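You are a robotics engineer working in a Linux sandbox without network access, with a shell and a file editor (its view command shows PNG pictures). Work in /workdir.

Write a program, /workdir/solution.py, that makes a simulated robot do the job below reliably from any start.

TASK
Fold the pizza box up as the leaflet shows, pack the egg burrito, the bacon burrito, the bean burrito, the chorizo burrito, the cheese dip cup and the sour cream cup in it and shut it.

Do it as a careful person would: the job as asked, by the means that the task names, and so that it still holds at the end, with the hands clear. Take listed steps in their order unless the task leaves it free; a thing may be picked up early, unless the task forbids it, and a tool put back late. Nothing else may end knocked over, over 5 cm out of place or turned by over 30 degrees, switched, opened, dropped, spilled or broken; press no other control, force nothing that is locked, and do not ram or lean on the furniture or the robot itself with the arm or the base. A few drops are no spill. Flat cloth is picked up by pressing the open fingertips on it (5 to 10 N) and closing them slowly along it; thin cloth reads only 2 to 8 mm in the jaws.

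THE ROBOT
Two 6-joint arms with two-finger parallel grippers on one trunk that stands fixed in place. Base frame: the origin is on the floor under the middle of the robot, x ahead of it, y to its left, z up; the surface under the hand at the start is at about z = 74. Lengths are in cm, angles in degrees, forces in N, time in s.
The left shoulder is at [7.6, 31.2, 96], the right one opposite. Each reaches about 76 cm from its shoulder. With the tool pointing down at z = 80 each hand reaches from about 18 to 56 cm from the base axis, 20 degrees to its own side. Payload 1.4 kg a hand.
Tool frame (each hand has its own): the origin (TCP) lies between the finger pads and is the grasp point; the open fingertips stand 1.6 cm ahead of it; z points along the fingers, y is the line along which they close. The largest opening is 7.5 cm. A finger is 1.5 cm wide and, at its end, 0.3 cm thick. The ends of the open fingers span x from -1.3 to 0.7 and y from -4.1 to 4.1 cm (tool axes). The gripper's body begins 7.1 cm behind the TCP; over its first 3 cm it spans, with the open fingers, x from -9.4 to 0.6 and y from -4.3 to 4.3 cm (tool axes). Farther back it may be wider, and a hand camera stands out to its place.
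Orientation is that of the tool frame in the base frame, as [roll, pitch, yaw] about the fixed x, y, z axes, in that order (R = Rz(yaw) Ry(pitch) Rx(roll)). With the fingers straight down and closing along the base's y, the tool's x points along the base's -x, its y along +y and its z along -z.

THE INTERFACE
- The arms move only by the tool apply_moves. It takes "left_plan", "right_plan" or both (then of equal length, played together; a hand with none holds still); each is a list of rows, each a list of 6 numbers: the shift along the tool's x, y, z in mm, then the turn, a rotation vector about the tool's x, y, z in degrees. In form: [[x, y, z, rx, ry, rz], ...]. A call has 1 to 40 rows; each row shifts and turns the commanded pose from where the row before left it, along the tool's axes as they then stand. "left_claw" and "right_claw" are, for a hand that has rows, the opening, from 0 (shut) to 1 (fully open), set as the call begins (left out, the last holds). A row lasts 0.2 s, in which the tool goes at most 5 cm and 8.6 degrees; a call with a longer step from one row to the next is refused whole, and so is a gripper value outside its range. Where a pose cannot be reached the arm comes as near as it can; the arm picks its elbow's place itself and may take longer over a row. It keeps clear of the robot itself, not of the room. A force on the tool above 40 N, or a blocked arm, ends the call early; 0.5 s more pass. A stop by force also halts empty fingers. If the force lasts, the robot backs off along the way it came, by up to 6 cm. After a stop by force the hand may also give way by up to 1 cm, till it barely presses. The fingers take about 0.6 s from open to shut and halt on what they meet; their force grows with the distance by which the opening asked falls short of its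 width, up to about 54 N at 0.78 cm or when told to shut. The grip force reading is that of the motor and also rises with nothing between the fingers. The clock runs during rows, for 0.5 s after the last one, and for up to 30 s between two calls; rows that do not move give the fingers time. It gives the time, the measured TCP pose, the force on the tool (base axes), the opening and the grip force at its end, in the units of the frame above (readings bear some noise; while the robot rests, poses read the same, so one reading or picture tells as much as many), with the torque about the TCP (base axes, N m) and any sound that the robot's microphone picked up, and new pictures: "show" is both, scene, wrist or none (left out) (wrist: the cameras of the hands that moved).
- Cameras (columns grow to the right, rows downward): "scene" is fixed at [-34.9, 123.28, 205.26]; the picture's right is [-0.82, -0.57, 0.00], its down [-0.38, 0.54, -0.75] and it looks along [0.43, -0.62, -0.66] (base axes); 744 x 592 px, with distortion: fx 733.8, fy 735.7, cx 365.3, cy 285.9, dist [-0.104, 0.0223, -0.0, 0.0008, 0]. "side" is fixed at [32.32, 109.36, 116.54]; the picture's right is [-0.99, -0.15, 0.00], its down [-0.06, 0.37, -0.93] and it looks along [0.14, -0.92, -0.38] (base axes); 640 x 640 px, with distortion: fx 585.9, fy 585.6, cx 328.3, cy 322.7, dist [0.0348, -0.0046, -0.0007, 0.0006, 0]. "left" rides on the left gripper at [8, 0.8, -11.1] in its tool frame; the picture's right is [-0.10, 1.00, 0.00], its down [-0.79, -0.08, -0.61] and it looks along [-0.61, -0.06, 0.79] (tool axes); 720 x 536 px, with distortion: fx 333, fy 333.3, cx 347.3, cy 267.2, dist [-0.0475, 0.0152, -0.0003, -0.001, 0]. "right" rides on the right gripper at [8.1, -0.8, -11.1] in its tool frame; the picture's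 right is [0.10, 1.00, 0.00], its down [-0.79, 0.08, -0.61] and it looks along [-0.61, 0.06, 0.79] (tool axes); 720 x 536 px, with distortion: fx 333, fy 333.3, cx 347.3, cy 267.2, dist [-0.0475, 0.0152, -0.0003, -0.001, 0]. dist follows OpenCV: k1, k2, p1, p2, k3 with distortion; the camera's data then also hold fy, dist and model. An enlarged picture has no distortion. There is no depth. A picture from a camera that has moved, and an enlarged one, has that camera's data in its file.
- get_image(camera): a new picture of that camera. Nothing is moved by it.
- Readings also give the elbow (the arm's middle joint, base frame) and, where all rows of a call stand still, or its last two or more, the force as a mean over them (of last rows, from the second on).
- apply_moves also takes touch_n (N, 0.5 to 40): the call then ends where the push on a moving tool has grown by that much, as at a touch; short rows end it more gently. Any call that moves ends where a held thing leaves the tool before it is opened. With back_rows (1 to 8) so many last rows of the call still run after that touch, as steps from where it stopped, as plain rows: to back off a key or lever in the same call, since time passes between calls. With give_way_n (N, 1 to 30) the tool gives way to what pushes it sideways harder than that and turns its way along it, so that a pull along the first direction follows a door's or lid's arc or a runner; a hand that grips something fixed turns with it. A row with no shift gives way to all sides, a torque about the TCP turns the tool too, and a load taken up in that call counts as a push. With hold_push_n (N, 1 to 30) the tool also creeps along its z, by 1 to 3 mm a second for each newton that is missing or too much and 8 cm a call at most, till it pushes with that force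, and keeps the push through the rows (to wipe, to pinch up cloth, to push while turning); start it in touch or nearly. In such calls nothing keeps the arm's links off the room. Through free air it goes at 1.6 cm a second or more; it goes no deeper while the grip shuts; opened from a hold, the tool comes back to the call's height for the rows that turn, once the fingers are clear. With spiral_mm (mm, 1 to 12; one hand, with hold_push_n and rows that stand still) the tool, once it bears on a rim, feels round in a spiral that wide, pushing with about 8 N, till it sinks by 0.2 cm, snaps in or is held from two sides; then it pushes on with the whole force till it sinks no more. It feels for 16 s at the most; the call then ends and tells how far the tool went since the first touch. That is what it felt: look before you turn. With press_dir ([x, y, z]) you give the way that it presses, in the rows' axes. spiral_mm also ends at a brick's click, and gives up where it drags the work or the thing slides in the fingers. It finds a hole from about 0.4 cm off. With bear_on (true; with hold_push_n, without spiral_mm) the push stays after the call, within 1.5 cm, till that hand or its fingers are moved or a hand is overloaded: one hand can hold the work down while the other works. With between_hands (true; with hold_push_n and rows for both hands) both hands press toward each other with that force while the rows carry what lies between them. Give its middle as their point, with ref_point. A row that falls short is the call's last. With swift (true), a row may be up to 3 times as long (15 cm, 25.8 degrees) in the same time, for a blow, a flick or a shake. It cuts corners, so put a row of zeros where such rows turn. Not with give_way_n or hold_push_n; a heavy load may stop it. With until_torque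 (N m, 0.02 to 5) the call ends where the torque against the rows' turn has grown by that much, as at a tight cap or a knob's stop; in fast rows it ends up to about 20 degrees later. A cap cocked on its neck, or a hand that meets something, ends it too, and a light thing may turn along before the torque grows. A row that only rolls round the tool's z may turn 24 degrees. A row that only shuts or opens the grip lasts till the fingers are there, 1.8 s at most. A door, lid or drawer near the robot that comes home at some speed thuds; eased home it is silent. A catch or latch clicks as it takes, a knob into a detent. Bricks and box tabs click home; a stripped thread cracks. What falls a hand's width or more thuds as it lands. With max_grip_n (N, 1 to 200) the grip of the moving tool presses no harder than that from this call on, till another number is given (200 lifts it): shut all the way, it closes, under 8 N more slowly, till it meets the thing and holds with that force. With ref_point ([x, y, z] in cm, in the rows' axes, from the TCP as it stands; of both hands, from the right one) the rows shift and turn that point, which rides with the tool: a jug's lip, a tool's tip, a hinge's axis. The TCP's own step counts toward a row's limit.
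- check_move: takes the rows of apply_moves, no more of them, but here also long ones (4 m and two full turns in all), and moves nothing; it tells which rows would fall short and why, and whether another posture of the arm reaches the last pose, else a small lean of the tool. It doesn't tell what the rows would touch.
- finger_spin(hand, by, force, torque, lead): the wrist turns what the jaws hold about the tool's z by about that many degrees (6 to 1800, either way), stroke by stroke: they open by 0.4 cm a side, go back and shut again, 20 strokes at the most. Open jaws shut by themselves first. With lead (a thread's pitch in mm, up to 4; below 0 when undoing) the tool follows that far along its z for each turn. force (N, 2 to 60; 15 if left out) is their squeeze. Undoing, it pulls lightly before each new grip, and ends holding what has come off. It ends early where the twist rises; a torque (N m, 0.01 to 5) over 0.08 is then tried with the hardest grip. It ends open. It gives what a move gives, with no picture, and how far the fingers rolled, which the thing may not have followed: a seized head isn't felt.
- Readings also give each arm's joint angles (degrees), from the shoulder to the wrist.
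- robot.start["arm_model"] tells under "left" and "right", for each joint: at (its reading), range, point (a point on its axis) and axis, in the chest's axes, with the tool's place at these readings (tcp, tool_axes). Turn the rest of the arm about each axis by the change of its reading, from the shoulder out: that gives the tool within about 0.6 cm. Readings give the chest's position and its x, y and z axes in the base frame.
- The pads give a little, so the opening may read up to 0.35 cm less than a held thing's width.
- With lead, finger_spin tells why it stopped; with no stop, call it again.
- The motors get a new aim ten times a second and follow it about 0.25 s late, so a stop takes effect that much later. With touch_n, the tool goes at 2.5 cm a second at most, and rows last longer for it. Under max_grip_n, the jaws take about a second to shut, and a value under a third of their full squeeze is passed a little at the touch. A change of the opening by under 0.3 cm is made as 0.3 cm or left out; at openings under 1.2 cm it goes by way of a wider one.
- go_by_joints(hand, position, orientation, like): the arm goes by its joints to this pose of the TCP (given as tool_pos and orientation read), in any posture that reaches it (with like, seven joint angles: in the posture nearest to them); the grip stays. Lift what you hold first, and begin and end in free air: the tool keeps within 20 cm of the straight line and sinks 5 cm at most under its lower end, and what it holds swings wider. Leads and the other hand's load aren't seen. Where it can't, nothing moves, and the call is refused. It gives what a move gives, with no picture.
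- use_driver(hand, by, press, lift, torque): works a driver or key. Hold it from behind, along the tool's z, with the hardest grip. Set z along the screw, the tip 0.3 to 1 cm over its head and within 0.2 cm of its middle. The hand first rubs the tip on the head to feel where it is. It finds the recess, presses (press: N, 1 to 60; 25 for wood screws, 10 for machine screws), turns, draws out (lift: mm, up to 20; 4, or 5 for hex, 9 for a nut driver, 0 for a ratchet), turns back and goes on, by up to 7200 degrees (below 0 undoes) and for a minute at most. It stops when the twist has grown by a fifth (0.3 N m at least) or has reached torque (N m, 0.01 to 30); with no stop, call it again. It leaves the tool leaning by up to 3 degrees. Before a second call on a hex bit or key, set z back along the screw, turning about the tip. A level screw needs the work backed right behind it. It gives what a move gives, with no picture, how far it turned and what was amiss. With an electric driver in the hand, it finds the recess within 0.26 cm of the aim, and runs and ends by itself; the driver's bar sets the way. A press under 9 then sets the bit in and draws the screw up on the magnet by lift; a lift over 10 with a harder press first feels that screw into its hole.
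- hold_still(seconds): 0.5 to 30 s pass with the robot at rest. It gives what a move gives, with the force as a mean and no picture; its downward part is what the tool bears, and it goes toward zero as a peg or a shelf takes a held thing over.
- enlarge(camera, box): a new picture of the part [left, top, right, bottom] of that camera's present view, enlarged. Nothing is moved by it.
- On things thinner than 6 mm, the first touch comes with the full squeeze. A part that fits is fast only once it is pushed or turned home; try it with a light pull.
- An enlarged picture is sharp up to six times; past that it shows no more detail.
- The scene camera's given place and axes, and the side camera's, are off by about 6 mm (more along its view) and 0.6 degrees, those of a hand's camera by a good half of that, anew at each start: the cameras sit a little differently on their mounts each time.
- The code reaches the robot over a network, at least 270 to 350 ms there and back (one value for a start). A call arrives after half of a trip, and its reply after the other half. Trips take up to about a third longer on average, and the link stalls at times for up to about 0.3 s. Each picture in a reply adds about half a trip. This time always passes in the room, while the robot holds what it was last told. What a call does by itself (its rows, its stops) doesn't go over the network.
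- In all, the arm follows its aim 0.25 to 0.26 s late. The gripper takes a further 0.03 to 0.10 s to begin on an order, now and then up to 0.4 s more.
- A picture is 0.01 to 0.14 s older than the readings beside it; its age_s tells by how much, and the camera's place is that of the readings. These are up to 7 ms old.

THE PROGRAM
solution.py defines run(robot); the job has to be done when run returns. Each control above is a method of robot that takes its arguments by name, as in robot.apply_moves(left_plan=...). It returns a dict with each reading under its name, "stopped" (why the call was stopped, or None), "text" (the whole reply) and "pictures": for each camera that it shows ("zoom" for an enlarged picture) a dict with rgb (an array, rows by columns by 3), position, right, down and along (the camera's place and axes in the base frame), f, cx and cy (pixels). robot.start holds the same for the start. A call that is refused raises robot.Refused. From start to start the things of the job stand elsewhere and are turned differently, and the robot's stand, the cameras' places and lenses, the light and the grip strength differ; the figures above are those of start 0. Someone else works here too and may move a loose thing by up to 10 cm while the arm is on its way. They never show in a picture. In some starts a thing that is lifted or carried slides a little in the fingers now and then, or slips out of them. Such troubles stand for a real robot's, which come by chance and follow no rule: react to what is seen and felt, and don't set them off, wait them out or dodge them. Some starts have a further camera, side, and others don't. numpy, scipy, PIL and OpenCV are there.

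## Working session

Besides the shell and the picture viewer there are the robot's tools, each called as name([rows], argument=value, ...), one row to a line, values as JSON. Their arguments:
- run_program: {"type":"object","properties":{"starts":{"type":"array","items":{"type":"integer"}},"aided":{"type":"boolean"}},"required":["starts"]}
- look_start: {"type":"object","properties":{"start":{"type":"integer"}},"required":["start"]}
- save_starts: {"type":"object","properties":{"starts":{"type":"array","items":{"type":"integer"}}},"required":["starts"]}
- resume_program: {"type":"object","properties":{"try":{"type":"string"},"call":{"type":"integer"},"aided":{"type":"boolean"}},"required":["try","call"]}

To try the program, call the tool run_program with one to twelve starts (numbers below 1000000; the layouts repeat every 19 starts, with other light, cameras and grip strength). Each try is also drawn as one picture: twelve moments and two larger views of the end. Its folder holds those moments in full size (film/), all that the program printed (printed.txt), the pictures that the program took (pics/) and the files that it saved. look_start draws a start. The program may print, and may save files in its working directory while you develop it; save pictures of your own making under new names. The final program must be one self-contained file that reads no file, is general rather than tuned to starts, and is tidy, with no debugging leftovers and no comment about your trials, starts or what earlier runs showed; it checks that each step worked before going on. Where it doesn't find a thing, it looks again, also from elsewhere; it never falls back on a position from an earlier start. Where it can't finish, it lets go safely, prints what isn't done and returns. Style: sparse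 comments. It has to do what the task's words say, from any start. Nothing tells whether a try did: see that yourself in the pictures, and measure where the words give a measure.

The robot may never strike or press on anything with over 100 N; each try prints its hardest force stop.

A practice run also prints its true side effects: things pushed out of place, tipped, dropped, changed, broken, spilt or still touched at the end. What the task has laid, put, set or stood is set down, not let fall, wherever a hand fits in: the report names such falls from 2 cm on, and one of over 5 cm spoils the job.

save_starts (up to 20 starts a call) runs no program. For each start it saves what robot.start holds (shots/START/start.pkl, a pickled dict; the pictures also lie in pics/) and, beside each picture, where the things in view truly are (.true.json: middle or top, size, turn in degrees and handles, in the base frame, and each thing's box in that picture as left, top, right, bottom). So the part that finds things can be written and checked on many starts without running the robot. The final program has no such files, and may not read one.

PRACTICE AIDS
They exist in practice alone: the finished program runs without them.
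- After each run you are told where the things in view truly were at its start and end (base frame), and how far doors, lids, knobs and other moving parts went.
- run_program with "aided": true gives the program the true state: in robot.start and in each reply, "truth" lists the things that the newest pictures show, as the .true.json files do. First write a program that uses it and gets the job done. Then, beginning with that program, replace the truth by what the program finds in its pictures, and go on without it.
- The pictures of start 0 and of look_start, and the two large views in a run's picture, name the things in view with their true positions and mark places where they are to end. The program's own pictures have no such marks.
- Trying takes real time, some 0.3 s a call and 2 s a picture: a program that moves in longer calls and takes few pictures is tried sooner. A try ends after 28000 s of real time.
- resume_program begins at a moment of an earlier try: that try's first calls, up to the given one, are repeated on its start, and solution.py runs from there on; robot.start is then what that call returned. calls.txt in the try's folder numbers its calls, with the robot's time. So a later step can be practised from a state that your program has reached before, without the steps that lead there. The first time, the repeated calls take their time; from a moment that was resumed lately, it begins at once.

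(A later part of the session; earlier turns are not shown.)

run_program(starts=[10,1,2,4,5,9], aided=true)

```text
start 10: the program ran to its end; ended at 875 s after 404 calls; force stops 0; side effects: none; picture: runs/071_start10/film.png
truly, at the start (base frame, cm): pizza box middle [39.1, -0.7, 74.1], turned 25.0 degrees; egg burrito middle [30.6, -44.4, 75.8], turned -110.0 degrees; pizza box inside top [39.0, -0.6, 74.3], turned 25.0 degrees; bacon burrito middle [26.3, -29.7, 75.8], turned 110.0 degrees; bean burrito middle [58.6, -35.5, 75.8], turned 59.0 degrees; chorizo burrito middle [43.3, -40.5, 75.8], turned 118.0 degrees; cheese dip cup middle [61.8, 28.2, 75.7], turned -179.0 degrees; sour cream cup middle [72.3, 32.2, 75.7], turned -144.0 degrees; pizza box right lid wing middle [38.5, 28.5, 74.1], turned to 0.0 degrees (shut 90.0, open 0.0); pizza box lid flap middle [22.6, 34.4, 74.1], turned to 0.0 degrees (shut 90.0, open 0.0); pizza box lid middle [27.9, 23.1, 74.1], turned to 0.0 degrees (shut 90.0, open 0.0); pizza box right back ear middle [45.2, 16.7, 74.1], turned to 0.0 degrees (shut 90.0, open 0.0); pizza box left lid wing middle [17.0, 18.4, 74.1], turned to 0.0 degrees (shut 90.0, open 0.0); pizza box back wall middle [33.4, 11.4, 74.1], turned to -0.0 degrees (shut 90.0, open 0.0); peg tin middle [38.0, -94.0, 76.2], turned -90.0 degrees; pizza box left front ear middle [33.1, -18.2, 74.1], turned to -0.0 degrees (shut 90.0, open 0.0)
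truly, at the end (base frame, cm): pizza box middle [29.0, 3.2, 74.1], turned -8.0 degrees; egg burrito middle [30.6, -44.4, 75.8], turned -110.0 degrees; pizza box inside top [29.1, 3.4, 74.3], turned -8.0 degrees; bacon burrito middle [34.8, -54.8, 75.8], turned 61.0 degrees; bean burrito middle [58.6, -35.5, 75.8], turned 59.0 degrees; chorizo burrito middle [43.3, -40.5, 75.8], turned 118.0 degrees; cheese dip cup middle [61.8, 28.2, 75.7], turned -179.0 degrees; sour cream cup middle [72.3, 32.2, 75.7], turned -144.0 degrees; pizza box inner wall middle [26.4, -15.4, 76.3], turned to 0.9 degrees (shut 90.0, open 0.0); pizza box wall top middle [26.7, -13.1, 74.4], turned to 38.5 degrees (shut 90.0, open 0.0); pizza box front wall middle [27.1, -10.1, 74.2], turned to 0.1 degrees (shut 90.0, open 0.0); pizza box right front ear middle [39.2, -11.6, 76.1], turned to -0.9 degrees (shut 90.0, open 0.0); pizza box left front ear middle [16.6, -8.4, 76.9], turned to -1.4 degrees (shut 90.0, open 0.0); pizza box right side middle [41.0, 1.5, 76.1], turned to 44.8 degrees (shut 90.0, open 0.0); pizza box lid flap middle [34.5, 41.6, 74.2], turned to 0.2 degrees (shut 90.0, open 0.0); pizza box left side middle [18.6, 4.7, 76.9], turned to 81.7 degrees (shut 90.0, open 0.0)
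truly, parts that move: pizza box right lid wing turns from 90 (shut) to 0 (open) degrees: 0 at the start, 0 to 1.4 on the way, 1.3 at the end; pizza box lid flap turns from 90 (shut) to 0 (open) degrees: 0 at the start, 0 to 0.2 on the way, 0.2 at the end; pizza box lid turns from 90 (shut) to 0 (open) degrees: 0 at the start, -0.1 to 0.1 on the way, -0 at the end; pizza box right back ear turns from 90 (shut) to 0 (open) degrees: 0 at the start, -6 to 0.2 on the way, -1.3 at the end; pizza box left lid wing turns from 90 (shut) to 0 (open) degrees: 0 at the start, 0 to 0.2 on the way, 0.2 at the end; pizza box back wall turns from 90 (shut) to 0 (open) degrees: -0 at the start, -0.9 to 2.2 on the way, -0 at the end; pizza box left front ear turns from 90 (shut) to 0 (open) degrees: -0 at the start, -16.5 to -0 on the way, -1.4 at the end; pizza box left back ear turns from 90 (shut) to 0 (open) degrees: 0 at the start, -16.8 to 0 on the way, -3.8 at the end
folding the front ears: the right hand was stopped on its way
locking the front wall: the fingers missed the wall
locking the front wall: the fingers missed the wall
locking the front wall: the fingers missed the wall
locking the front wall: the fingers missed the wall
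gave up locking the front wall

start 1: the program ran to its end; ended at 806 s after 341 calls; force stops 0; side effects: none; picture: runs/071_start1/film.png
truly, at the start (base frame, cm): pizza box middle [33.6, -1.6, 74.1], turned 28.0 degrees; egg burrito middle [42.8, -30.9, 75.8], turned 87.0 degrees; pizza box inside top [33.5, -1.5, 74.3], turned 28.0 degrees; bacon burrito middle [28.0, -33.5, 75.8], turned 49.0 degrees; bean burrito middle [59.2, -33.9, 75.8], turned 77.0 degrees; chorizo burrito middle [57.9, -17.7, 75.8], turned 78.0 degrees; cheese dip cup middle [51.4, 24.7, 75.7], turned -146.0 degrees; sour cream cup middle [50.7, 44.5, 75.7], turned -68.0 degrees; pizza box back wall middle [27.2, 10.2, 74.1], turned to -0.0 degrees (shut 90.0, open 0.0); pizza box right back ear middle [38.6, 16.2, 74.1], turned to 0.0 degrees (shut 90.0, open 0.0); pizza box right side middle [45.0, 4.5, 74.1], turned to 0.0 degrees (shut 90.0, open 0.0); pizza box left back ear middle [15.9, 3.9, 74.1], turned to 0.0 degrees (shut 90.0, open 0.0); pizza box lid middle [21.1, 21.5, 74.1], turned to -0.0 degrees (shut 90.0, open 0.0); pizza box left side middle [22.2, -7.8, 74.1], turned to 0.0 degrees (shut 90.0, open 0.0); pizza box right lid wing middle [31.3, 27.5, 74.1], turned to 0.0 degrees (shut 90.0, open 0.0); pizza box front wall middle [40.0, -13.4, 74.1], turned to -0.0 degrees (shut 90.0, open 0.0)
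truly, at the end (base frame, cm): pizza box middle [35.6, 5.0, 74.1], turned 5.0 degrees; egg burrito middle [42.8, -33.8, 75.8], turned -2.0 degrees; pizza box inside top [35.6, 5.2, 74.3], turned 5.0 degrees; bacon burrito middle [41.5, -43.8, 75.8], turned 0.0 degrees; bean burrito middle [29.5, -39.8, 75.8], turned 60.0 degrees; chorizo burrito middle [35.2, -53.8, 75.8], turned 180.0 degrees; cheese dip cup middle [36.6, 51.6, 75.7], turned -147.0 degrees; sour cream cup middle [30.5, 59.3, 75.7], turned -68.0 degrees; pizza box inner wall middle [36.7, -8.3, 81.8], turned to 4.6 degrees (shut 90.0, open 0.0); pizza box wall top middle [36.7, -9.0, 78.8], turned to 47.0 degrees (shut 90.0, open 0.0); pizza box front wall middle [36.6, -7.3, 76.3], turned to 51.9 degrees (shut 90.0, open 0.0); pizza box left front ear middle [28.5, -6.3, 77.5], turned to 83.2 degrees (shut 90.0, open 0.0); pizza box right front ear middle [44.7, -5.2, 77.7], turned to 78.8 degrees (shut 90.0, open 0.0); pizza box lid flap middle [32.3, 43.6, 74.2], turned to 0.1 degrees (shut 90.0, open 0.0); pizza box left side middle [24.8, 4.1, 76.8], turned to 76.5 degrees (shut 90.0, open 0.0); pizza box right side middle [46.5, 5.9, 76.8], turned to 72.2 degrees (shut 90.0, open 0.0)
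truly, parts that move: pizza box back wall turns from 90 (shut) to 0 (open) degrees: -0 at the start, -0.3 to 1.6 on the way, 0 at the end; pizza box right back ear turns from 90 (shut) to 0 (open) degrees: 0 at the start, -0.2 to 0.1 on the way, -0.1 at the end; pizza box right side turns from 90 (shut) to 0 (open) degrees: 0 at the start, -0.1 to 132.7 on the way, 72.2 at the end; pizza box left back ear turns from 90 (shut) to 0 (open) degrees: 0 at the start, -0.7 to 0.2 on the way, -0.6 at the end; pizza box lid turns from 90 (shut) to 0 (open) degrees: -0 at the start, -0 to 0.4 on the way, -0 at the end; pizza box left side turns from 90 (shut) to 0 (open) degrees: 0 at the start, 0 to 131.5 on the way, 76.5 at the end; pizza box right lid wing turns from 90 (shut) to 0 (open) degrees: 0 at the start, 0 to 0.4 on the way, 0.4 at the end; pizza box front wall turns from 90 (shut) to 0 (open) degrees: -0 at the start, -0 to 91.3 on the way, 51.9 at the end
squaring the side walls: the right hand has no room
squaring the side walls: the right hand has no room
locking the front wall: the left hand has no room

start 2: the program ran to its end; ended at 1106 s after 458 calls; force stops 0; side effects: none; picture: runs/071_start2/film.png
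truly, at the start (base frame, cm): pizza box middle [39.3, 10.1, 74.1], turned 10.0 degrees; egg burrito middle [40.4, -35.8, 75.8], turned -17.0 degrees; pizza box inside top [39.2, 10.2, 74.3], turned 10.0 degrees; bacon burrito middle [45.0, -22.4, 75.8], turned -94.0 degrees; bean burrito middle [63.4, -6.7, 75.8], turned 169.0 degrees; chorizo burrito middle [72.7, -18.7, 75.8], turned -62.0 degrees; cheese dip cup middle [61.8, 46.1, 75.7], turned -45.0 degrees; sour cream cup middle [51.1, 52.0, 75.7], turned 108.0 degrees; pizza box lid flap middle [32.3, 48.2, 74.1], turned to 0.0 degrees (shut 90.0, open 0.0); pizza box lid middle [34.5, 36.0, 74.1], turned to 0.0 degrees (shut 90.0, open 0.0); pizza box left lid wing middle [22.8, 34.2, 74.1], turned to 0.0 degrees (shut 90.0, open 0.0); pizza box right lid wing middle [46.2, 38.5, 74.1], turned to 0.0 degrees (shut 90.0, open 0.0); pizza box back wall middle [36.8, 23.3, 74.1], turned to -0.0 degrees (shut 90.0, open 0.0); pizza box left back ear middle [24.2, 20.8, 74.1], turned to 0.0 degrees (shut 90.0, open 0.0); pizza box right back ear middle [49.6, 25.4, 74.1], turned to 0.0 degrees (shut 90.0, open 0.0); pizza box inner wall middle [42.8, -9.2, 74.1], turned to 0.0 degrees (shut 90.0, open 0.0)
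truly, at the end (base frame, cm): pizza box middle [34.0, 4.4, 74.1], turned 11.0 degrees; egg burrito middle [40.4, -35.8, 75.8], turned -17.0 degrees; pizza box inside top [33.9, 4.6, 74.3], turned 11.0 degrees; bacon burrito middle [40.1, -46.5, 75.8], turned -27.0 degrees; bean burrito middle [63.4, -6.7, 75.8], turned 169.0 degrees; chorizo burrito middle [72.7, -18.7, 75.8], turned -62.0 degrees; cheese dip cup middle [61.8, 46.1, 75.7], turned -45.0 degrees; sour cream cup middle [31.7, 55.7, 75.7], turned 107.0 degrees; pizza box inner wall middle [36.3, -7.9, 81.1], turned to 68.1 degrees (shut 90.0, open 0.0); pizza box wall top middle [36.6, -9.5, 78.8], turned to 12.3 degrees (shut 90.0, open 0.0); pizza box front wall middle [36.2, -7.7, 76.3], turned to 52.3 degrees (shut 90.0, open 0.0); pizza box left front ear middle [28.0, -7.6, 77.6], turned to 81.8 degrees (shut 90.0, open 0.0); pizza box right front ear middle [43.9, -4.9, 77.5], turned to 77.4 degrees (shut 90.0, open 0.0); pizza box lid flap middle [26.9, 42.5, 74.2], turned to 0.0 degrees (shut 90.0, open 0.0); pizza box left side middle [23.3, 2.4, 76.8], turned to 74.4 degrees (shut 90.0, open 0.0); pizza box right side middle [44.6, 6.4, 76.8], turned to 75.4 degrees (shut 90.0, open 0.0)
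truly, parts that move: pizza box lid flap turns from 90 (shut) to 0 (open) degrees: 0 at the start, 0 to 0 on the way, 0 at the end; pizza box lid turns from 90 (shut) to 0 (open) degrees: 0 at the start, -0.1 to 1.1 on the way, -0 at the end; pizza box left lid wing turns from 90 (shut) to 0 (open) degrees: 0 at the start, 0 to 0.5 on the way, 0.4 at the end; pizza box right lid wing turns from 90 (shut) to 0 (open) degrees: 0 at the start, 0 to 0.3 on the way, 0.3 at the end; pizza box back wall turns from 90 (shut) to 0 (open) degrees: -0 at the start, -1.9 to 1.8 on the way, 0 at the end; pizza box left back ear turns from 90 (shut) to 0 (open) degrees: 0 at the start, -1.3 to 0 on the way, -0.9 at the end; pizza box right back ear turns from 90 (shut) to 0 (open) degrees: 0 at the start, -1.1 to 0.5 on the way, -0.9 at the end; pizza box inner wall turns from 90 (shut) to 0 (open) degrees: 0 at the start, 0 to 115.7 on the way, 68.1 at the end
clearing the table: the bean burrito has moved
clearing the table: the bean burrito has moved
clearing the table: the bean burrito has moved
clearing the table: the bean burrito has moved
clearing the table: the bean burrito has moved
clearing the table: the bean burrito has moved
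clearing the table: the bean burrito has moved
clearing the table: the bean burrito has moved
clearing the table: the bean burrito has moved
clearing the table: the bean burrito has moved
squaring the side walls: the right hand has no room
squaring the side walls: the right hand has no room
folding the front ears: the right hand was stopped on its way
locking the front wall: the left hand has no room
locking the front wall: the left hand has no room

start 4: the program ran to its end; ended at 1105 s after 498 calls; force stops 2, the hardest at 40 N; side effects: none; picture: runs/071_start4/film.png
truly, at the start (base frame, cm): pizza box middle [40.1, 2.4, 74.1], turned -9.0 degrees; egg burrito middle [31.4, -31.3, 75.8], turned 120.0 degrees; pizza box inside top [40.1, 2.5, 74.3], turned -9.0 degrees; bacon burrito middle [35.5, -43.1, 75.8], turned 25.0 degrees; bean burrito middle [54.1, -32.6, 75.8], turned -90.0 degrees; chorizo burrito middle [63.6, -29.2, 75.8], turned 80.0 degrees; cheese dip cup middle [68.0, 34.0, 75.7], turned -85.0 degrees; sour cream cup middle [59.7, 40.8, 75.7], turned -174.0 degrees; pizza box left lid wing middle [32.6, 30.6, 74.1], turned to 0.0 degrees (shut 90.0, open 0.0); pizza box lid flap middle [46.3, 40.7, 74.1], turned to 0.0 degrees (shut 90.0, open 0.0); pizza box lid middle [44.3, 28.4, 74.1], turned to 0.0 degrees (shut 90.0, open 0.0); pizza box left back ear middle [29.5, 17.5, 74.1], turned to 0.0 degrees (shut 90.0, open 0.0); pizza box back wall middle [42.3, 15.6, 74.1], turned to -0.0 degrees (shut 90.0, open 0.0); pizza box right lid wing middle [56.1, 26.8, 74.1], turned to 0.0 degrees (shut 90.0, open 0.0); peg tin middle [38.0, -94.0, 76.2], turned -90.0 degrees; pizza box inner wall middle [37.0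, -16.9, 74.1], turned to -0.0 degrees (shut 90.0, open 0.0)
truly, at the end (base frame, cm): pizza box middle [34.7, -2.7, 74.2], turned -3.0 degrees; egg burrito middle [40.7, -32.3, 75.8], turned -178.0 degrees; pizza box inside top [34.7, -2.6, 74.3], turned -3.0 degrees; bacon burrito middle [35.5, -43.1, 75.8], turned 25.0 degrees; bean burrito middle [37.4, -52.3, 75.8], turned -148.0 degrees; chorizo burrito middle [63.6, -29.2, 75.8], turned 80.0 degrees; cheese dip cup middle [68.0, 34.0, 75.7], turned -85.0 degrees; sour cream cup middle [33.9, 52.7, 75.7], turned -173.0 degrees; pizza box inner wall middle [33.6, -21.2, 78.3], turned to 1.1 degrees (shut 90.0, open 0.0); pizza box wall top middle [33.8, -18.6, 76.8], turned to 0.7 degrees (shut 90.0, open 0.0); pizza box front wall middle [33.9, -15.8, 75.4], turned to 27.1 degrees (shut 90.0, open 0.0); pizza box right front ear middle [42.5, -14.5, 77.7], turned to 69.5 degrees (shut 90.0, open 0.0); pizza box left front ear middle [25.9, -13.1, 77.6], turned to 79.1 degrees (shut 90.0, open 0.0); pizza box right side middle [45.8, -3.4, 76.7], turned to 69.8 degrees (shut 90.0, open 0.0); pizza box left side middle [23.8, -2.1, 76.8], turned to 73.6 degrees (shut 90.0, open 0.0); pizza box lid flap middle [36.9, 36.0, 74.2], turned to 0.1 degrees (shut 90.0, open 0.0)
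truly, parts that move: pizza box left lid wing turns from 90 (shut) to 0 (open) degrees: 0 at the start, 0 to 0.2 on the way, 0.1 at the end; pizza box lid flap turns from 90 (shut) to 0 (open) degrees: 0 at the start, 0 to 0.1 on the way, 0.1 at the end; pizza box lid turns from 90 (shut) to 0 (open) degrees: 0 at the start, -0.1 to 0.1 on the way, 0 at the end; pizza box left back ear turns from 90 (shut) to 0 (open) degrees: 0 at the start, -0.2 to 0 on the way, -0.2 at the end; pizza box back wall turns from 90 (shut) to 0 (open) degrees: -0 at the start, -1.3 to 2.3 on the way, -0 at the end; pizza box right lid wing turns from 90 (shut) to 0 (open) degrees: 0 at the start, 0 to 1.4 on the way, 1.1 at the end; pizza box inner wall turns from 90 (shut) to 0 (open) degrees: -0 at the start, -0 to 3.9 on the way, 1.1 at the end; pizza box left side turns from 90 (shut) to 0 (open) degrees: 0 at the start, 0 to 133.6 on the way, 73.6 at the end
squaring the side walls: the right hand was stopped on its way
squaring the side walls: the right hand was stopped on its way
folding the front ears: the right hand was stopped on its way
locking the front wall: the right hand has no room
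locking the front wall: the right hand has no room
locking the front wall: the right hand has no room
gave up locking the front wall

start 5: the program ran to its end; ended at 1220 s after 604 calls; force stops 0; side effects: order box left side is still touched; picture: runs/071_start5/film.png
truly, at the start (base frame, cm): pizza box middle [36.9, -4.1, 74.1], turned 5.0 degrees; egg burrito middle [29.9, -45.0, 75.8], turned -155.0 degrees; pizza box inside top [36.9, -4.0, 74.3], turned 5.0 degrees; bacon burrito middle [24.2, -33.4, 75.8], turned 7.0 degrees; bean burrito middle [41.0, -36.3, 75.8], turned -84.0 degrees; chorizo burrito middle [52.3, -29.5, 75.8], turned 122.0 degrees; cheese dip cup middle [56.1, 22.3, 75.7], turned 148.0 degrees; sour cream cup middle [54.5, 46.3, 75.7], turned 77.0 degrees; pizza box lid flap middle [33.5, 34.5, 74.1], turned to 0.0 degrees (shut 90.0, open 0.0); pizza box lid middle [34.6, 22.1, 74.1], turned to 0.0 degrees (shut 90.0, open 0.0); pizza box right lid wing middle [46.4, 23.5, 74.1], turned to 0.0 degrees (shut 90.0, open 0.0); pizza box left lid wing middle [22.7, 21.4, 74.1], turned to 0.0 degrees (shut 90.0, open 0.0); peg tin middle [33.0, -94.0, 76.2], turned -90.0 degrees; pizza box back wall middle [35.7, 9.3, 74.1], turned to -0.0 degrees (shut 90.0, open 0.0); pizza box right back ear middle [48.6, 10.2, 74.1], turned to 0.0 degrees (shut 90.0, open 0.0); pizza box inner wall middle [38.7, -23.6, 74.1], turned to -0.0 degrees (shut 90.0, open 0.0)
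truly, at the end (base frame, cm): pizza box middle [27.6, 0.3, 74.1], turned -8.0 degrees; egg burrito middle [29.9, -45.0, 75.8], turned -155.0 degrees; pizza box inside top [27.6, 0.5, 74.3], turned -8.0 degrees; bacon burrito middle [24.2, -33.4, 75.8], turned 7.0 degrees; bean burrito middle [42.2, -37.1, 75.8], turned -33.0 degrees; chorizo burrito middle [33.4, -52.6, 75.8], turned 28.0 degrees; cheese dip cup middle [37.4, 50.4, 75.7], turned 148.0 degrees; sour cream cup middle [59.0, 50.1, 75.7], turned 84.0 degrees; pizza box lid middle [31.3, 26.4, 74.2], turned to -0.0 degrees (shut 90.0, open 0.0); pizza box lid flap middle [33.0, 38.7, 74.2], turned to 0.0 degrees (shut 90.0, open 0.0); pizza box right lid wing middle [43.1, 25.1, 74.2], turned to 0.2 degrees (shut 90.0, open 0.0); pizza box right front ear middle [34.0, -12.3, 77.4], turned to 64.8 degrees (shut 90.0, open 0.0); pizza box left lid wing middle [19.5, 28.4, 74.2], turned to 0.5 degrees (shut 90.0, open 0.0); pizza box right side middle [38.2, -1.2, 76.9], turned to 77.6 degrees (shut 90.0, open 0.0); pizza box back wall middle [29.5, 13.6, 74.2], turned to 0.0 degrees (shut 90.0, open 0.0); pizza box right back ear middle [40.0, 11.9, 76.8], turned to 0.5 degrees (shut 90.0, open 0.0)
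truly, parts that move: pizza box lid flap turns from 90 (shut) to 0 (open) degrees: 0 at the start, 0 to 0.1 on the way, 0 at the end; pizza box lid turns from 90 (shut) to 0 (open) degrees: 0 at the start, -0.1 to 1.1 on the way, -0 at the end; pizza box right lid wing turns from 90 (shut) to 0 (open) degrees: 0 at the start, 0 to 0.3 on the way, 0.2 at the end; pizza box left lid wing turns from 90 (shut) to 0 (open) degrees: 0 at the start, 0 to 0.7 on the way, 0.5 at the end; pizza box back wall turns from 90 (shut) to 0 (open) degrees: -0 at the start, -0.2 to 0.1 on the way, 0 at the end; pizza box right back ear turns from 90 (shut) to 0 (open) degrees: 0 at the start, -12.8 to 0.8 on the way, 0.5 at the end; pizza box inner wall turns from 90 (shut) to 0 (open) degrees: -0 at the start, -0 to -0 on the way, -0 at the end; pizza box left back ear turns from 90 (shut) to 0 (open) degrees: 0 at the start, -17.1 to 0.2 on the way, -3.5 at the end
clearing the table: the sour cream cup slipped
raising the side walls: the left hand was stopped on its way
raising the side walls: the left hand was stopped on its way
raising the side walls: the left hand was stopped on its way
folding the front ears: the right hand was stopped on its way
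folding the front ears: the right hand was stopped on its way
gave up folding the front ears

start 9: the program ran to its end; ended at 419 s after 177 calls; force stops 0; side effects: none; picture: runs/071_start9/film.png
truly, at the start (base frame, cm): pizza box middle [40.2, 9.0, 74.1], turned 7.0 degrees; egg burrito middle [34.5, -23.3, 75.8], turned 88.0 degrees; pizza box inside top [40.2, 9.2, 74.3], turned 7.0 degrees; bacon burrito middle [40.3, -34.7, 75.8], turned -174.0 degrees; bean burrito middle [53.6, -25.6, 75.8], turned -83.0 degrees; chorizo burrito middle [66.8, -27.0, 75.8], turned 76.0 degrees; cheese dip cup middle [55.1, 55.4, 75.7], turned -165.0 degrees; sour cream cup middle [65.9, 39.5, 75.7], turned 2.0 degrees; pizza box lid flap middle [35.5, 47.5, 74.1], turned to 0.0 degrees (shut 90.0, open 0.0); pizza box left lid wing middle [25.2, 34.1, 74.1], turned to 0.0 degrees (shut 90.0, open 0.0); pizza box lid middle [37.0, 35.2, 74.1], turned to 0.0 degrees (shut 90.0, open 0.0); pizza box right lid wing middle [48.8, 37.0, 74.1], turned to 0.0 degrees (shut 90.0, open 0.0); pizza box left back ear middle [25.8, 20.6, 74.1], turned to 0.0 degrees (shut 90.0, open 0.0); pizza box back wall middle [38.6, 22.4, 74.1], turned to -0.0 degrees (shut 90.0, open 0.0); peg tin middle [43.0, -84.0, 76.2], turned -90.0 degrees; pizza box right back ear middle [51.4, 23.8, 74.1], turned to 0.0 degrees (shut 90.0, open 0.0)
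truly, at the end (base frame, cm): pizza box middle [35.0, -4.9, 74.1], turned 4.0 degrees; egg burrito middle [41.2, -43.5, 75.8], turned -1.0 degrees; pizza box inside top [35.0, -4.8, 74.3], turned 4.0 degrees; bacon burrito middle [40.3, -34.7, 75.8], turned -174.0 degrees; bean burrito middle [55.0, -37.8, 75.8], turned -120.0 degrees; chorizo burrito middle [66.8, -27.0, 75.8], turned 76.0 degrees; cheese dip cup middle [55.1, 55.4, 75.7], turned -165.0 degrees; sour cream cup middle [65.9, 39.5, 75.7], turned 2.0 degrees; pizza box left side middle [23.1, -5.7, 76.2], turned to 49.0 degrees (shut 90.0, open 0.0); pizza box right side middle [47.9, -4.1, 74.4], turned to 5.2 degrees (shut 90.0, open 0.0); pizza box front wall middle [35.8, -18.3, 74.2], turned to 0.0 degrees (shut 90.0, open 0.0); pizza box back wall middle [34.2, 8.5, 74.1], turned to 0.0 degrees (shut 90.0, open 0.0); pizza box left front ear middle [23.9, -18.9, 76.2], turned to 0.1 degrees (shut 90.0, open 0.0); pizza box wall top middle [36.0, -21.4, 74.2], turned to -0.0 degrees (shut 90.0, open 0.0); pizza box left back ear middle [22.3, 7.6, 76.2], turned to 0.2 degrees (shut 90.0, open 0.0); pizza box right front ear middle [48.7, -17.4, 74.4], turned to 0.2 degrees (shut 90.0, open 0.0)
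truly, parts that move: pizza box lid flap turns from 90 (shut) to 0 (open) degrees: 0 at the start, 0 to 0 on the way, 0 at the end; pizza box left lid wing turns from 90 (shut) to 0 (open) degrees: 0 at the start, 0 to 0 on the way, 0 at the end; pizza box lid turns from 90 (shut) to 0 (open) degrees: 0 at the start, 0 to 0 on the way, -0 at the end; pizza box right lid wing turns from 90 (shut) to 0 (open) degrees: 0 at the start, 0 to 0.2 on the way, 0.2 at the end; pizza box left back ear turns from 90 (shut) to 0 (open) degrees: 0 at the start, 0 to 0.2 on the way, 0.2 at the end; pizza box back wall turns from 90 (shut) to 0 (open) degrees: -0 at the start, -0.4 to 0.1 on the way, 0 at the end; pizza box right back ear turns from 90 (shut) to 0 (open) degrees: 0 at the start, 0 to 0.1 on the way, 0.1 at the end; pizza box left side turns from 90 (shut) to 0 (open) degrees: 0 at the start, 0 to 110.9 on the way, 49 at the end
raising the side walls: the fingers missed the wall
          ~~~~~~~~~~~~~^^^^^^^^^^^^^^^^^^^^^^^^^^^^^^^^^^^
  File "/workdir/dev/core.py", line 1042, in wall_way
    grips = pose(point, upright(heading + 90 + sign) @ turn(V, lean))
  File "/workdir/dev/core.py", line 38, in pose
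    T[..., :3, :3], T[..., :3, 3], T[..., 3, 3] = R, p, 1
                    ~^^^^^^^^^^^^
ValueError: could not broadcast input array from shape (0,) into shape (0,3)
```

```bash
cd /workdir; dev/lg '071_start10' '' 'STEP|LOOK|PRINT|TXT|STOP|CONF|transfer ' | cut -c1-200
```

```text
== 071_start10
#38 CONFIRM egg burrito True [29.2 -45.3 67. ] [29.6 -45.1 67. ] | TRUE [30.6 -44.4 -110. ]
#40 CONFIRM bacon burrito True [25.8 -30.7 112.2] [25.5 -30.6 104.4] | TRUE [26.3 -29.7 110. ]
#42 CONFIRM bean burrito True [58.1 -36.6 55. ] [58.4 -37. 61.7] | TRUE [58.6 -35.5 59. ]
#44 CONFIRM chorizo burrito True [43.5 -41.6 122.1] [42.6 -41.9 114.7] | TRUE [43.3 -40.5 118. ]
#46 CONFIRM cheese dip cup True [62.9 27.1 0. ] [63.3 27.1 0. ] | TRUE [61.8 28.2 -179. ]
#48 CONFIRM sour cream cup True [73.2 30.8 0. ] [74.8 31.2 0. ] | TRUE [72.3 32.2 -144. ]
STEP clearing the table #48 t=138 cpu=38
 transfer bacon burrito right 3.0 from [25.5 -30.6 104.4] to [34. -56. 60.]
STEP raising the side walls #65 t=177 cpu=41
#68 LOOK l (141, 0) [39.7 -1.9 24.3] b=[-0. 0. -0.2] | TRUE [39.1 -0.7 25. ] t0
#110 LOOK l (110, 12) [39.8 -0.2 24.6] b=[0. -0. -0.3] ns=74 | TRUE [39.4 0.3 26. ] t0 ns=74
STEP raising the side walls #110 t=259 cpu=42
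#112 LOOK l (126, 21) [40. -0.4 25.3] b=[-0. 0. -0.1] ns=74 | TRUE [39.4 0.3 26. ] t0 ns=74
#120 LOOK l (123, 25) [35. -3.2 1.5] b=[-0. -0. -0.4] ns=74 | TRUE [34.4 -2.9 3. ] t0 ns=74
#123 LOOK r (93, 3) [34.4 -3.5 1.4] b=[0. 0. -0.] ns=74 | TRUE [34.4 -2.9 3. ] t0
#150 LOOK r (117, 8) [33.7 -4.4 0.7] b=[0. 0. 0.] fs=3 ns=74 | TRUE [33.5 -3.7 2. ] t0 fs=4 ns=73
STEP raising the side walls #150 t=344 cpu=46
#152 LOOK r (92, 3) [33.6 -4.5 0.3] b=[0. 0. -0.] fs=3 ns=74 | TRUE [33.5 -3.7 2. ] t0 fs=4
#179 LOOK r (116, 8) [32.8 -5.3 0.5] b=[0. 0. 0.] fs=13 ns=74 | TRUE [32.6 -4.7 2. ] t0 fs=13 ns=73
STEP raising the side walls #179 t=396 cpu=48
#181 LOOK r (84, 3) [32.8 -5.4 0.1] b=[0. 0. 0.] fs=13 ns=74 | TRUE [32.6 -4.7 2. ] t0 fs=13
#220 LOOK r (131, 8) [36.5 -3.4 -0.7] b=[-0. -0. 0.1] fs=73 ns=74 | TRUE [36.2 -2.7 1. ] t0 fs=74 ns=73
STEP moving the box #220 t=462 cpu=50
#223 LOOK l (117, 24) [36.5 -3.2 -0.6] b=[-0. -0. -0.1] fs=73 ns=73 | TRUE [36.2 -2.7 1. ] t0 fs=74 ns=73
#231 LOOK l (160, 20) [36.9 -0.2 -0.6] b=[0.1 0. -0.3] fs=74 ns=74 | TRUE [36.2 0. 1. ] t0 fs=74 ns=74
STEP squaring the side walls #231 t=490 cpu=50
#235 LOOK r (33, 39) [36.3 0.3 -0.9] b=[0. -0. -0.1] fs=74 ns=73 | TRUE [36.2 0. 1. ] t0 ns=74
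#261 LOOK r (127, 38) [36.5 -0.4 -0.5] b=[-0. 0. -0.3] fs=72 ns=87 | TRUE [36.4 0.1 1. ] t0 ns=85 nbe=-4
#263 LOOK r (80, 2) [37.3 -0.2 -0.9] b=[-0. -0. -0.] fs=74 ns=87 | TRUE [36.4 0.1 1. ] t0 fs=74
#286 LOOK r (86, 19) [36. -0.4 -8.9] b=[0. 0. 0.1] fs=115 ns=87 | TRUE [32.1 0.5 -7. ] t0 fs=82 nbe=-4
STEP folding the front ears #288 t=585 cpu=60
 TXT 292 ["right hand out of reach, approached as far as the arm can: row 23 (row 23: the arm would meet the robot's body; short by 1.3 cm and 2.0 degrees)"]
#292 travel<overfold r tip=[-13.1 -14.7 8.2] F=[-5.6 3.8 -11.1] w=0.00 g=42 STOP
PRINT folding the front ears: the right hand was stopped on its way
#300 LOOK r (90, 51) [35.9 -0.7 -8.6] b=[0. 0. 0.] fs=116 ns=87 ffe=3 | TRUE [32.1 0.5 -7. ] t0 fs=82 ns=84 nfe=-4
STEP folding the front ears #300 t=624 cpu=65
#305 LOOK r (27, 59) [35.9 -0.7 -8.6] b=[0. 0. 0.] fs=116 ns=87 ffe=3 | TRUE [32.1 0.5 -7. ] t0 nfe=-4
#324 LOOK r (72, 97) [35.9 -0.7 -8.6] b=[0. 0. 0.] fs=116 ns=87 ffe=3 nfe=90 | TRUE [32.1 0.5 -7. ] t0 ns=82 nfe=-4
#326 LOOK r (22, 52) [35.9 -0.7 -8.6] b=[0. 0. 0.] fs=116 ns=87 ffe=3 nfe=90 | TRUE [32.1 0.5 -7. ] t0 fs=82
#344 LOOK r (78, 22) [33.4 -0.4 -8.6] b=[0. -0. 0.] fs=116 ns=87 ffe=90 nfe=90 | TRUE [32. 0.5 -7. ] t0 fs=82
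STEP raising the front wall #346 t=703 cpu=70
#349 LOOK l (97, 66) [33.5 -0.6 -8.6] b=[-0. 0. -0.] fs=116 ns=87 ffe=90 nfe=90 | TRUE [32. 0.5 -7. ] t0 fs=82 ns=82 nbe=-4
#353 LOOK r (171, 42) [31.5 -0. -8.6] b=[0.1 -0. -0. ] fs=116 ns=83 ffe=90 nfe=90 | TRUE [31.2 0.6 -7. ] t0 fs=89 nfe=-4
#361 LOOK r (101, 56) [31.7 1.9 -10.8] b=[-0. -0. -0.1] fs=116 ns=83 ffe=90 nfe=90 front=34 inner=5 | TRUE [31.4 3. -10. ] t0 fs=89 top=39
STEP locking the front wall #364 t=748 cpu=72
#367 LOOK l (65, 83) [31.7 1.9 -10.8] b=[-0. 0. -0.] fs=116 ns=83 ffe=90 nfe=90 front=34 inner=5 | TRUE [31.5 2.9 -9. ] t0 fs=82 ns=82 nbe=-4
PRINT locking the front wall: the fingers missed the wall
#374 LOOK r (84, 94) [31.7 1.9 -10.8] b=[-0. -0. -0.1] fs=116 ns=83 ffe=90 nfe=90 front=34 inner=5 | TRUE [29. 3.3 -8. ] t0 fs=48 ns=82 top=39
STEP locking the front wall #374 t=774 cpu=75
#377 LOOK l (56, 86) [31.7 1.9 -10.8] b=[-0. 0. -0.] fs=116 ns=83 ffe=90 nfe=90 front=34 inner=5 | TRUE [29. 3.3 -8. ] t0 fs=48 ns=82 nbe=-4
PRINT locking the front wall: the fingers missed the wall
#384 LOOK r (82, 94) [31.7 1.9 -10.8] b=[-0. -0. -0.1] fs=116 ns=83 ffe=90 nfe=90 front=34 inner=5 | TRUE [28.9 3.3 -8. ] t0 fs=47 ns=82 top=38
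STEP locking the front wall #384 t=808 cpu=78
#387 LOOK l (57, 86) [31.7 1.9 -10.8] b=[-0. 0. -0.] fs=116 ns=83 ffe=90 nfe=90 front=34 inner=5 | TRUE [28.9 3.3 -8. ] t0 fs=47 ns=82 nbe=-4
PRINT locking the front wall: the fingers missed the wall
#394 LOOK r (81, 95) [31.7 1.9 -10.8] b=[-0. -0. -0.1] fs=116 ns=83 ffe=90 nfe=90 front=34 inner=5 | TRUE [28.9 3.3 -8. ] t0 fs=46 ns=82 top=38
STEP locking the front wall #394 t=841 cpu=80
#397 LOOK l (57, 87) [31.7 1.9 -10.8] b=[-0. 0. -0.] fs=116 ns=83 ffe=90 nfe=90 front=34 inner=5 | TRUE [28.9 3.3 -8. ] t0 fs=46 ns=82 nbe=-4
PRINT locking the front wall: the fingers missed the wall
#404 LOOK r (80, 97) [31.7 1.9 -10.8] b=[-0. -0. -0.1] fs=116 ns=83 ffe=90 nfe=90 front=34 inner=5 | TRUE [29. 3.2 -8. ] t0 fs=45 ns=82 top=38
```

```bash
cd /workdir && dev/lg '071_start10' '231:292' '' 'zzz' | cut -c1-170; grep -A22 '^# 292 ' runs/071_start10/text.txt | grep right_ | head -8
```

```text
== 071_start10
#231 LOOK l (160, 20) [36.9 -0.2 -0.6] b=[0.1 0. -0.3] fs=74 ns=74 | TRUE [36.2 0. 1. ] t0 fs=74 ns=74
 spot [38. 0. 0.]
STEP squaring the side walls #231 t=490 cpu=50
 choose sweep_way l 2.1 z=[-0.34, 0.0, -0.94] x=[0.0, 1.0, -0.0]
 choose sweep_way l 2.9 z=[0.3, -0.17, -0.94] x=[-0.84, -0.52, -0.17]
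 choose sweep_way r 2.1 z=[-0.34, 0.0, -0.94] x=[-0.0, -1.0, 0.0]
 choose sweep_way r 3.0 z=[0.3, 0.17, -0.94] x=[-0.93, 0.28, -0.24]
 choose press l 1.8 z=[0.0, 0.0, -1.0] x=[-0.87, 0.5, 0.0]
#232 travel<press l tip=[0.1 23.8 7.1] F=[0.2 0. 1.2] w=0.00 g=40
#233 press<square_up l tip=[-0.1 24. 0.1] F=[-0.5 -0.1 -13.5] w=0.00 g=40
 choose sweep_way r 2.1 z=[-0.34, 0.0, -0.94] x=[-0.0, -1.0, 0.0]
#234 travel<overfold r tip=[-15.6 0.2 7.5] F=[0.3 0.2 0.2] w=0.00 g=37
#235 LOOK r (33, 39) [36.3 0.3 -0.9] b=[0. -0. -0.1] fs=74 ns=73 | TRUE [36.2 0. 1. ] t0 ns=74
#236 settle<overfold r tip=[-15.6 0.2 3. ] F=[0.3 0.2 0.4] w=0.00 g=37
#237 overfold<square_up r tip=[-13.5 0.3 3.1] F=[0.5 0.6 0.3] w=0.00 g=37
#238 overfold<square_up r tip=[-12.4 0.1 3.8] F=[0.7 0.2 0.5] w=0.00 g=38
#239 overfold<square_up r tip=[-11.5 -0. 4.1] F=[0.8 0.2 0.3] w=0.00 g=37
#240 overfold<square_up r tip=[-10.6 -0. 4.1] F=[1.1 0.1 0.6] w=0.00 g=38
#241 overfold<square_up r tip=[-9.7 -0. 3.9] F=[1.7 0.2 0.9] w=0.00 g=38
#242 overfold<square_up r tip=[-9. -0.1 3.6] F=[2.2 0.1 0.6] w=0.00 g=37
#243 overfold<square_up r tip=[-8.5 -0. 3.4] F=[2.9 0.2 -0.1] w=0.00 g=37
#244 overfold<square_up r tip=[-8.4 -0. 3.4] F=[4.1 0.6 0.3] w=0.00 g=37
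#245 overfold<square_up r tip=[-8. 0. 3.1] F=[4.2 0.3 -1. ] w=0.00 g=38
#246 overfold<square_up r tip=[-7.8 -0. 3. ] F=[4.8 0.5 -1.1] w=0.00 g=37
#247 overfold<square_up r tip=[-7.7 -0. 3. ] F=[4.1 -0.1 -3.7] w=0.00 g=37
#248 overfold<square_up r tip=[-7.5 0. 2.9] F=[5.4 0.6 -3.7] w=0.00 g=37
#249 overfold<square_up r tip=[-7.5 -0. 2.8] F=[6. 0.6 -4.3] w=0.00 g=37
#250 overfold<square_up r tip=[-7.4 -0. 2.8] F=[6.5 0.7 -4.9] w=0.00 g=37
#251 overfold<square_up r tip=[-7.3 -0. 2.7] F=[6.9 0.7 -5.4] w=0.00 g=37
#252 overfold<square_up r tip=[-7.2 -0. 2.7] F=[7.1 0.7 -6.1] w=0.00 g=37
#253 overfold<square_up r tip=[-7.1 -0. 2.7] F=[7.4 0.8 -6.6] w=0.00 g=37
#254 overfold<square_up r tip=[-7.2 -0. 2.6] F=[5.9 0.6 -9.7] w=0.00 g=36
#255 overfold<square_up r tip=[-7.1 -0. 2.5] F=[6.6 0.9 -10.4] w=0.00 g=37
#256 overfold<square_up r tip=[-7. -0. 2.5] F=[6.8 0.9 -10.9] w=0.00 g=37
#257 overfold<square_up r tip=[-7. -0. 2.4] F=[6.7 0.7 -10.8] w=0.00 g=37
#258 lift_off<overfold r tip=[-7.8 0.3 3.8] F=[1.4 0.1 -3.3] w=0.00 g=38
#259 lift_off<overfold r tip=[-7.3 0.4 9.3] F=[1.2 -0.4 1. ] w=0.00 g=38
#260 travel<watch r tip=[-10. 0.3 13.4] F=[-0.1 0.3 1.4] w=7.51 g=0
#261 LOOK r (127, 38) [36.5 -0.4 -0.5] b=[-0. 0. -0.3] fs=72 ns=87 | TRUE [36.4 0.1 1. ] t0 ns=85 nbe=-4
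 choose sweep_way r 3.1 z=[0.3, 0.17, -0.94] x=[-0.95, 0.03, -0.3]
#262 travel<overfold r tip=[15.5 0. 7.7] F=[-0.1 0.3 0.1] w=0.00 g=40
#263 LOOK r (80, 2) [37.3 -0.2 -0.9] b=[-0. -0. -0.] fs=74 ns=87 | TRUE [36.4 0.1 1. ] t0 fs=74
#264 settle<overfold r tip=[15.2 0. 2.9] F=[-0. 0.1 0.6] w=0.00 g=41
#265 overfold<square_up r tip=[13.1 -0.1 2.3] F=[-0.2 -0.1 2.3] w=0.00 g=40
#266 overfold<square_up r tip=[12.5 0.1 3.5] F=[-0.5 -0.2 2.3] w=0.00 g=40
#267 overfold<square_up r tip=[11.6 0. 4. ] F=[-1. -0.3 2. ] w=0.00 g=41
#268 overfold<square_up r tip=[10.8 0.1 4.1] F=[-1.6 -0.6 2.1] w=0.00 g=40
#269 overfold<square_up r tip=[9.9 -0. 3.9] F=[-1.7 -0.6 2.5] w=0.00 g=41
#270 overfold<square_up r tip=[9.5 0. 3.8] F=[-2.7 -0.8 2.9] w=0.00 g=41
#271 overfold<square_up r tip=[9.3 -0. 3.8] F=[-3.8 -1. 2.3] w=0.00 g=40
#272 overfold<square_up r tip=[8.5 -0. 3.9] F=[-3.8 -0.8 1.4] w=0.00 g=40
#273 overfold<square_up r tip=[8.1 -0. 3.6] F=[-3.5 -0.4 0.1] w=0.00 g=40
#274 overfold<square_up r tip=[7.4 -0.4 3.4] F=[-3.3 -0. -1.1] w=0.00 g=40
#275 overfold<square_up r tip=[7.6 -0. 3.2] F=[-3. 0.2 -2.2] w=0.00 g=40
#276 overfold<square_up r tip=[7.6 -0.1 3. ] F=[-3.9 -0. -2.2] w=0.00 g=40
#277 overfold<square_up r tip=[7.6 -0. 2.9] F=[-4.5 -0.2 -2.2] w=0.00 g=40
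#278 overfold<square_up r tip=[8.1 0. 2.4] F=[-5.3 -0.5 -2.2] w=0.00 g=40
#279 overfold<square_up r tip=[7.5 -0.3 2.9] F=[-5.2 0.3 -5.1] w=0.00 g=40
#280 overfold<square_up r tip=[7.3 -0.1 2.8] F=[-5.9 0.3 -5.5] w=0.00 g=40
#281 overfold<square_up r tip=[7.3 -0.1 2.7] F=[-6.5 0.2 -6. ] w=0.00 g=40
#282 overfold<square_up r tip=[5.4 -1.1 1.3] F=[-6.4 0.1 -4.2] w=0.00 g=40
#283 lift_off<overfold r tip=[6.5 -0.9 1.9] F=[-0.5 0.6 -1.2] w=0.00 g=40
#284 lift_off<overfold r tip=[5.9 -1.4 7.9] F=[-0.8 0.4 2. ] w=0.00 g=40
#285 travel<watch r tip=[8.2 -1.3 13.3] F=[-0.1 -0.2 0.5] w=7.48 g=0
#286 LOOK r (86, 19) [36. -0.4 -8.9] b=[0. 0. 0.1] fs=115 ns=87 | TRUE [32.1 0.5 -7. ] t0 fs=82 nbe=-4
#287 lift_off<square_up l tip=[-3.3 24.1 0.2] F=[0. -0.2 -0.8] w=0.00 g=39
#288 lift_off<square_up l tip=[-3.1 24.1 6.1] F=[-0.1 -0.1 0.4] w=0.00 g=40
STEP folding the front ears #288 t=585 cpu=60
 choose sweep_way l 0.2 z=[-0.3, -0.17, -0.94] x=[-0.03, 0.98, -0.17]
 choose sweep_way l 0.9 z=[0.25, -0.43, -0.87] x=[0.53, 0.81, -0.25]
 choose sweep_way r 0.2 z=[-0.34, 0.0, -0.94] x=[-0.24, 0.97, 0.09]
 choose sweep_way r 2.2 z=[0.0, -0.0, -1.0] x=[-0.26, 0.97, 0.0]
#289 travel<park r tip=[-2.6 -46.6 20.6] F=[-0.1 -0.2 -1.4] w=7.48 g=0
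 choose press l 1.8 z=[0.0, 0.0, -1.0] x=[-0.87, -0.5, 0.0]
#290 travel<press l tip=[0.1 32. 7.1] F=[0.1 0.1 1.7] w=0.00 g=39
#291 press<square_up l tip=[-0.1 32.2 0.1] F=[-0.5 -0.6 -13.8] w=0.00 g=39
 choose sweep_way r 0.2 z=[-0.34, 0.0, -0.94] x=[-0.24, 0.97, 0.09]
 TXT 292 ["right hand out of reach, approached as far as the arm can: row 23 (row 23: the arm would meet the robot's body; short by 1.3 cm and 2.0 degrees)"]
#292 travel<overfold r tip=[-13.1 -14.7 8.2] F=[-5.6 3.8 -11.1] w=0.00 g=42 STOP
PRINT folding the front ears: the right hand was stopped on its way
right_tool_pos: [20.96, -11.68, 83.86]
right_orientation: [-161.7, -8.8, 106.6]
right_contact_force: [0.0, -1.3, 0.2]
right_wrist_torque: [0.0, 0.0, 0.05]
right_gripper_width: 0.0
right_gripper_force: 42.5
right_joint angles: [31.4, 13.2, 0.0, 129.4, 53.3, 77.2, 101.6]
right_elbow: [12.79, -25.81, 121.69]
```

```bash
cd /workdir && grep -h 'TXT' runs/071_start*/log.txt | cut -c1-220 | head -30; sed -n 1,200p dev/ops.py | grep -n 'def ' 
```

```text
   TXT 225 ['stopped in row 12 (left hand): the held thing left the tool; the commanded pose is now the measured one']
   TXT 292 ["right hand out of reach, approached as far as the arm can: row 23 (row 23: the arm would meet the robot's body; short by 1.3 cm and 2.0 degrees)"]
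   TXT 304 ['stopped in row 4 (right hand): the held thing left the tool; the commanded pose is now the measured one']
   TXT 333 ["right hand out of reach, approached as far as the arm can: row 23 (row 23: the arm would meet the robot's body; short by 1.3 cm and 2.0 degrees)"]
   TXT 134 ['stopped in row 4 (right hand): the held thing left the tool; the commanded pose is now the measured one']
   TXT 259 ['stopped in row 2 (right hand): the force on the tool passed its limit at 40 N (the readings are from after the stop); the commanded pose is now the measured one']
   TXT 263 ['stopped in row 6 (right hand): the arm was blocked; the commanded pose is now the measured one']
   TXT 304 ['stopped in row 9 (right hand): the force on the tool passed its limit at 40 N (the readings are from after the stop); the commanded pose is now the measured one']
   TXT 310 ['stopped in row 4 (right hand): the held thing left the tool; the commanded pose is now the measured one']
   TXT 333 ["right hand out of reach, approached as far as the arm can: row 22 (row 22: the arm would meet the robot's body; short by 1.5 cm and 3.0 degrees)"]
   TXT 345 ["right hand out of reach, approached as far as the arm can: row 22 (row 22: the arm would meet the robot's body; short by 0.4 cm and 1.0 degrees)"]
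   TXT 358 ["right hand out of reach, approached as far as the arm can: row 23 (row 23: the arm would meet the robot's body; short by 1.1 cm and 2.0 degrees)"]
   TXT 139 ["left hand out of reach, approached as far as the arm can: row 25 (row 25: the arm would meet the robot's body; short by 1.3 cm and 2.0 degrees)"]
   TXT 149 ["left hand out of reach, approached as far as the arm can: row 1 (row 1: the arm would meet the robot's body; short by 0.4 cm and 0.0 degrees)"]
   TXT 167 ["stopped in row 5 (left hand): the arm was blocked (arm near the robot's body); the commanded pose is now the measured one"]
   TXT 169 ["left hand out of reach, approached as far as the arm can: row 1 (row 1: the arm would meet the robot's body; short by 0.7 cm and 2.0 degrees)"]
   TXT 181 ['left hand out of reach, approached as far as the arm can: row 7 (row 7: joint 4 at its end (1 is at the shoulder); short by 1.1 cm and 2.0 degrees)']
   TXT 182 ['left hand out of reach, approached as far as the arm can: row 1 (row 1: joint 4 at its end (1 is at the shoulder); short by 2.2 cm and 3.0 degrees)']
   TXT 187 ["left hand out of reach, approached as far as the arm can: row 25 (row 25: the arm would meet the robot's body; short by 1.3 cm and 2.0 degrees)"]
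   TXT 197 ["left hand out of reach, approached as far as the arm can: row 5 (row 5: the arm would meet the robot's body; short by 0.4 cm and 0.0 degrees)"]
   TXT 275 ["stopped in row 5 (left hand): the arm was blocked (arm near the robot's body); the commanded pose is now the measured one"]
   TXT 277 ["left hand out of reach, approached as far as the arm can: row 1 (row 1: the arm would meet the robot's body; short by 0.5 cm and 2.0 degrees)"]
   TXT 291 ['left hand out of reach, approached as far as the arm can: row 1 (row 1: joint 4 at its end (1 is at the shoulder); short by 1.4 cm and 3.0 degrees)']
   TXT 327 ['stopped in row 3 (left hand): the held thing left the tool; the commanded pose is now the measured one']
   TXT 390 ['stopped in row 4 (right hand): the held thing left the tool; the commanded pose is now the measured one']
   TXT 466 ['stopped in row 2 (right hand): the arm was blocked (hand on something outside); the commanded pose is now the measured one']
   TXT 522 ["right hand out of reach, approached as far as the arm can: row 16 (row 16: the arm would meet the robot's body; short by 1.5 cm and 3.0 degrees)"]
   TXT 529 ['right hand out of reach, approached as far as the arm can: row 1 (row 1: joint 4 at its end (1 is at the shoulder); short by 0.8 cm and 1.0 degrees)']
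   TXT 537 ["right hand out of reach, approached as far as the arm can: row 15 (row 15: the arm would meet the robot's body; short by 0.9 cm and 2.0 degrees)"]
   TXT 103 ["left hand out of reach, approached as far as the arm can: row 2 (row 2: the arm would meet the robot's body; short by 0.4 cm and 1.0 degrees)"]
3:def low(h,p,R):
5:def margin(h,p,R,F=(0,0,0),at=None):
8:def park(b,h):
11:def easy(h,p,R,m=3,shift=9):
18:def rise(h,p,R,z):
20:def travel(b,h,p1,R1,z=88,**kw):
26:def bearable(h,p,R,F,at):
33:def plan_crease(H0,d,hands,span=(-7,-3.5,0,3.5,7),rmax=45):
47:def crease(b,H0,d,L,hands,N=25,rmax=45,then=None,**kw):
50:    def pose(P,w,rho,N,share=1,n=None,Fin=0):
53:    def width(): return b.last[h+'_gripper_width']
54:    def inner(z=None):
57:    def roll(): return np.degrees(np.arcsin(sg*b.meas(h)[1][2,1]))
58:    def look(): b.pic(h); b.angles()
59:    def go(*way,c=None,**k): b.go(**{h:list(way)},**({} if c is None else {C:c/7.5}),**k)
103:def tcp(P,R,off=(0,0,1.6)): return np.asarray(P,float)-R@np.asarray(off,float),R
104:def other(h): return 'left' if h=='right' else 'right'
105:def stances(h,P,tilts=(0,12,24,36),rolls=(0,45,-45,90,-90)):
107:def press(b,h,spots,N,avoid):
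123:def release(b,h):
125:def ear_path(b,h,su,sv,top=142):
135:def ear(b,h,su,sv,top=142):
143:def pair(h,x,a): return gap(*((x,a) if h=='left' else (a,x)))
144:def grip_wall(b,h,spots,avoid,N=12):
160:def bear(h,P,R,N=12,n=5): return (*bearable(h,P,R,-up*N,P)[:2],n)
161:def front_plan(b,h):
163:    def dirn(a): return -v*np.cos(np.radians(a))+up*np.sin(np.radians(a))
165:    def grip(phi,psi): return H+dirn(phi)*5.8+dirn(psi)*3.9
167:    def Rof(psi,sg,l): return rotv(ax*(90-psi))@frame(-up,y=v*sg)@Ry(l)
170:def front_up(b,h):
186:def upright(b,g,G,RG,a=12,N=12):
189:def front_over(b,h,G,RG):
191:    def at(y,z): return W(0,-10.65+y,z)
192:    def arc(a,r=4.6): return at(.3+r*np.sin(np.radians(a)),5.8+r*np.cos(np.radians(a)))
193:    def nrm(a): return v*np.cos(np.radians(a))-up*np.sin(np.radians(a))
194:    def Rof(t,sg,l): return rotv(ax*t)@frame(-up,y=v*sg)@Ry(l)
196:    def pose(P,F,t=15,w=6.6,n=3): return tip(h,P,Rof(t,sg,l),F,n,off=(0,sg*w/2,1.6))
197:    def look(): b.pic(h); b.pic('side'); b.angles()
```

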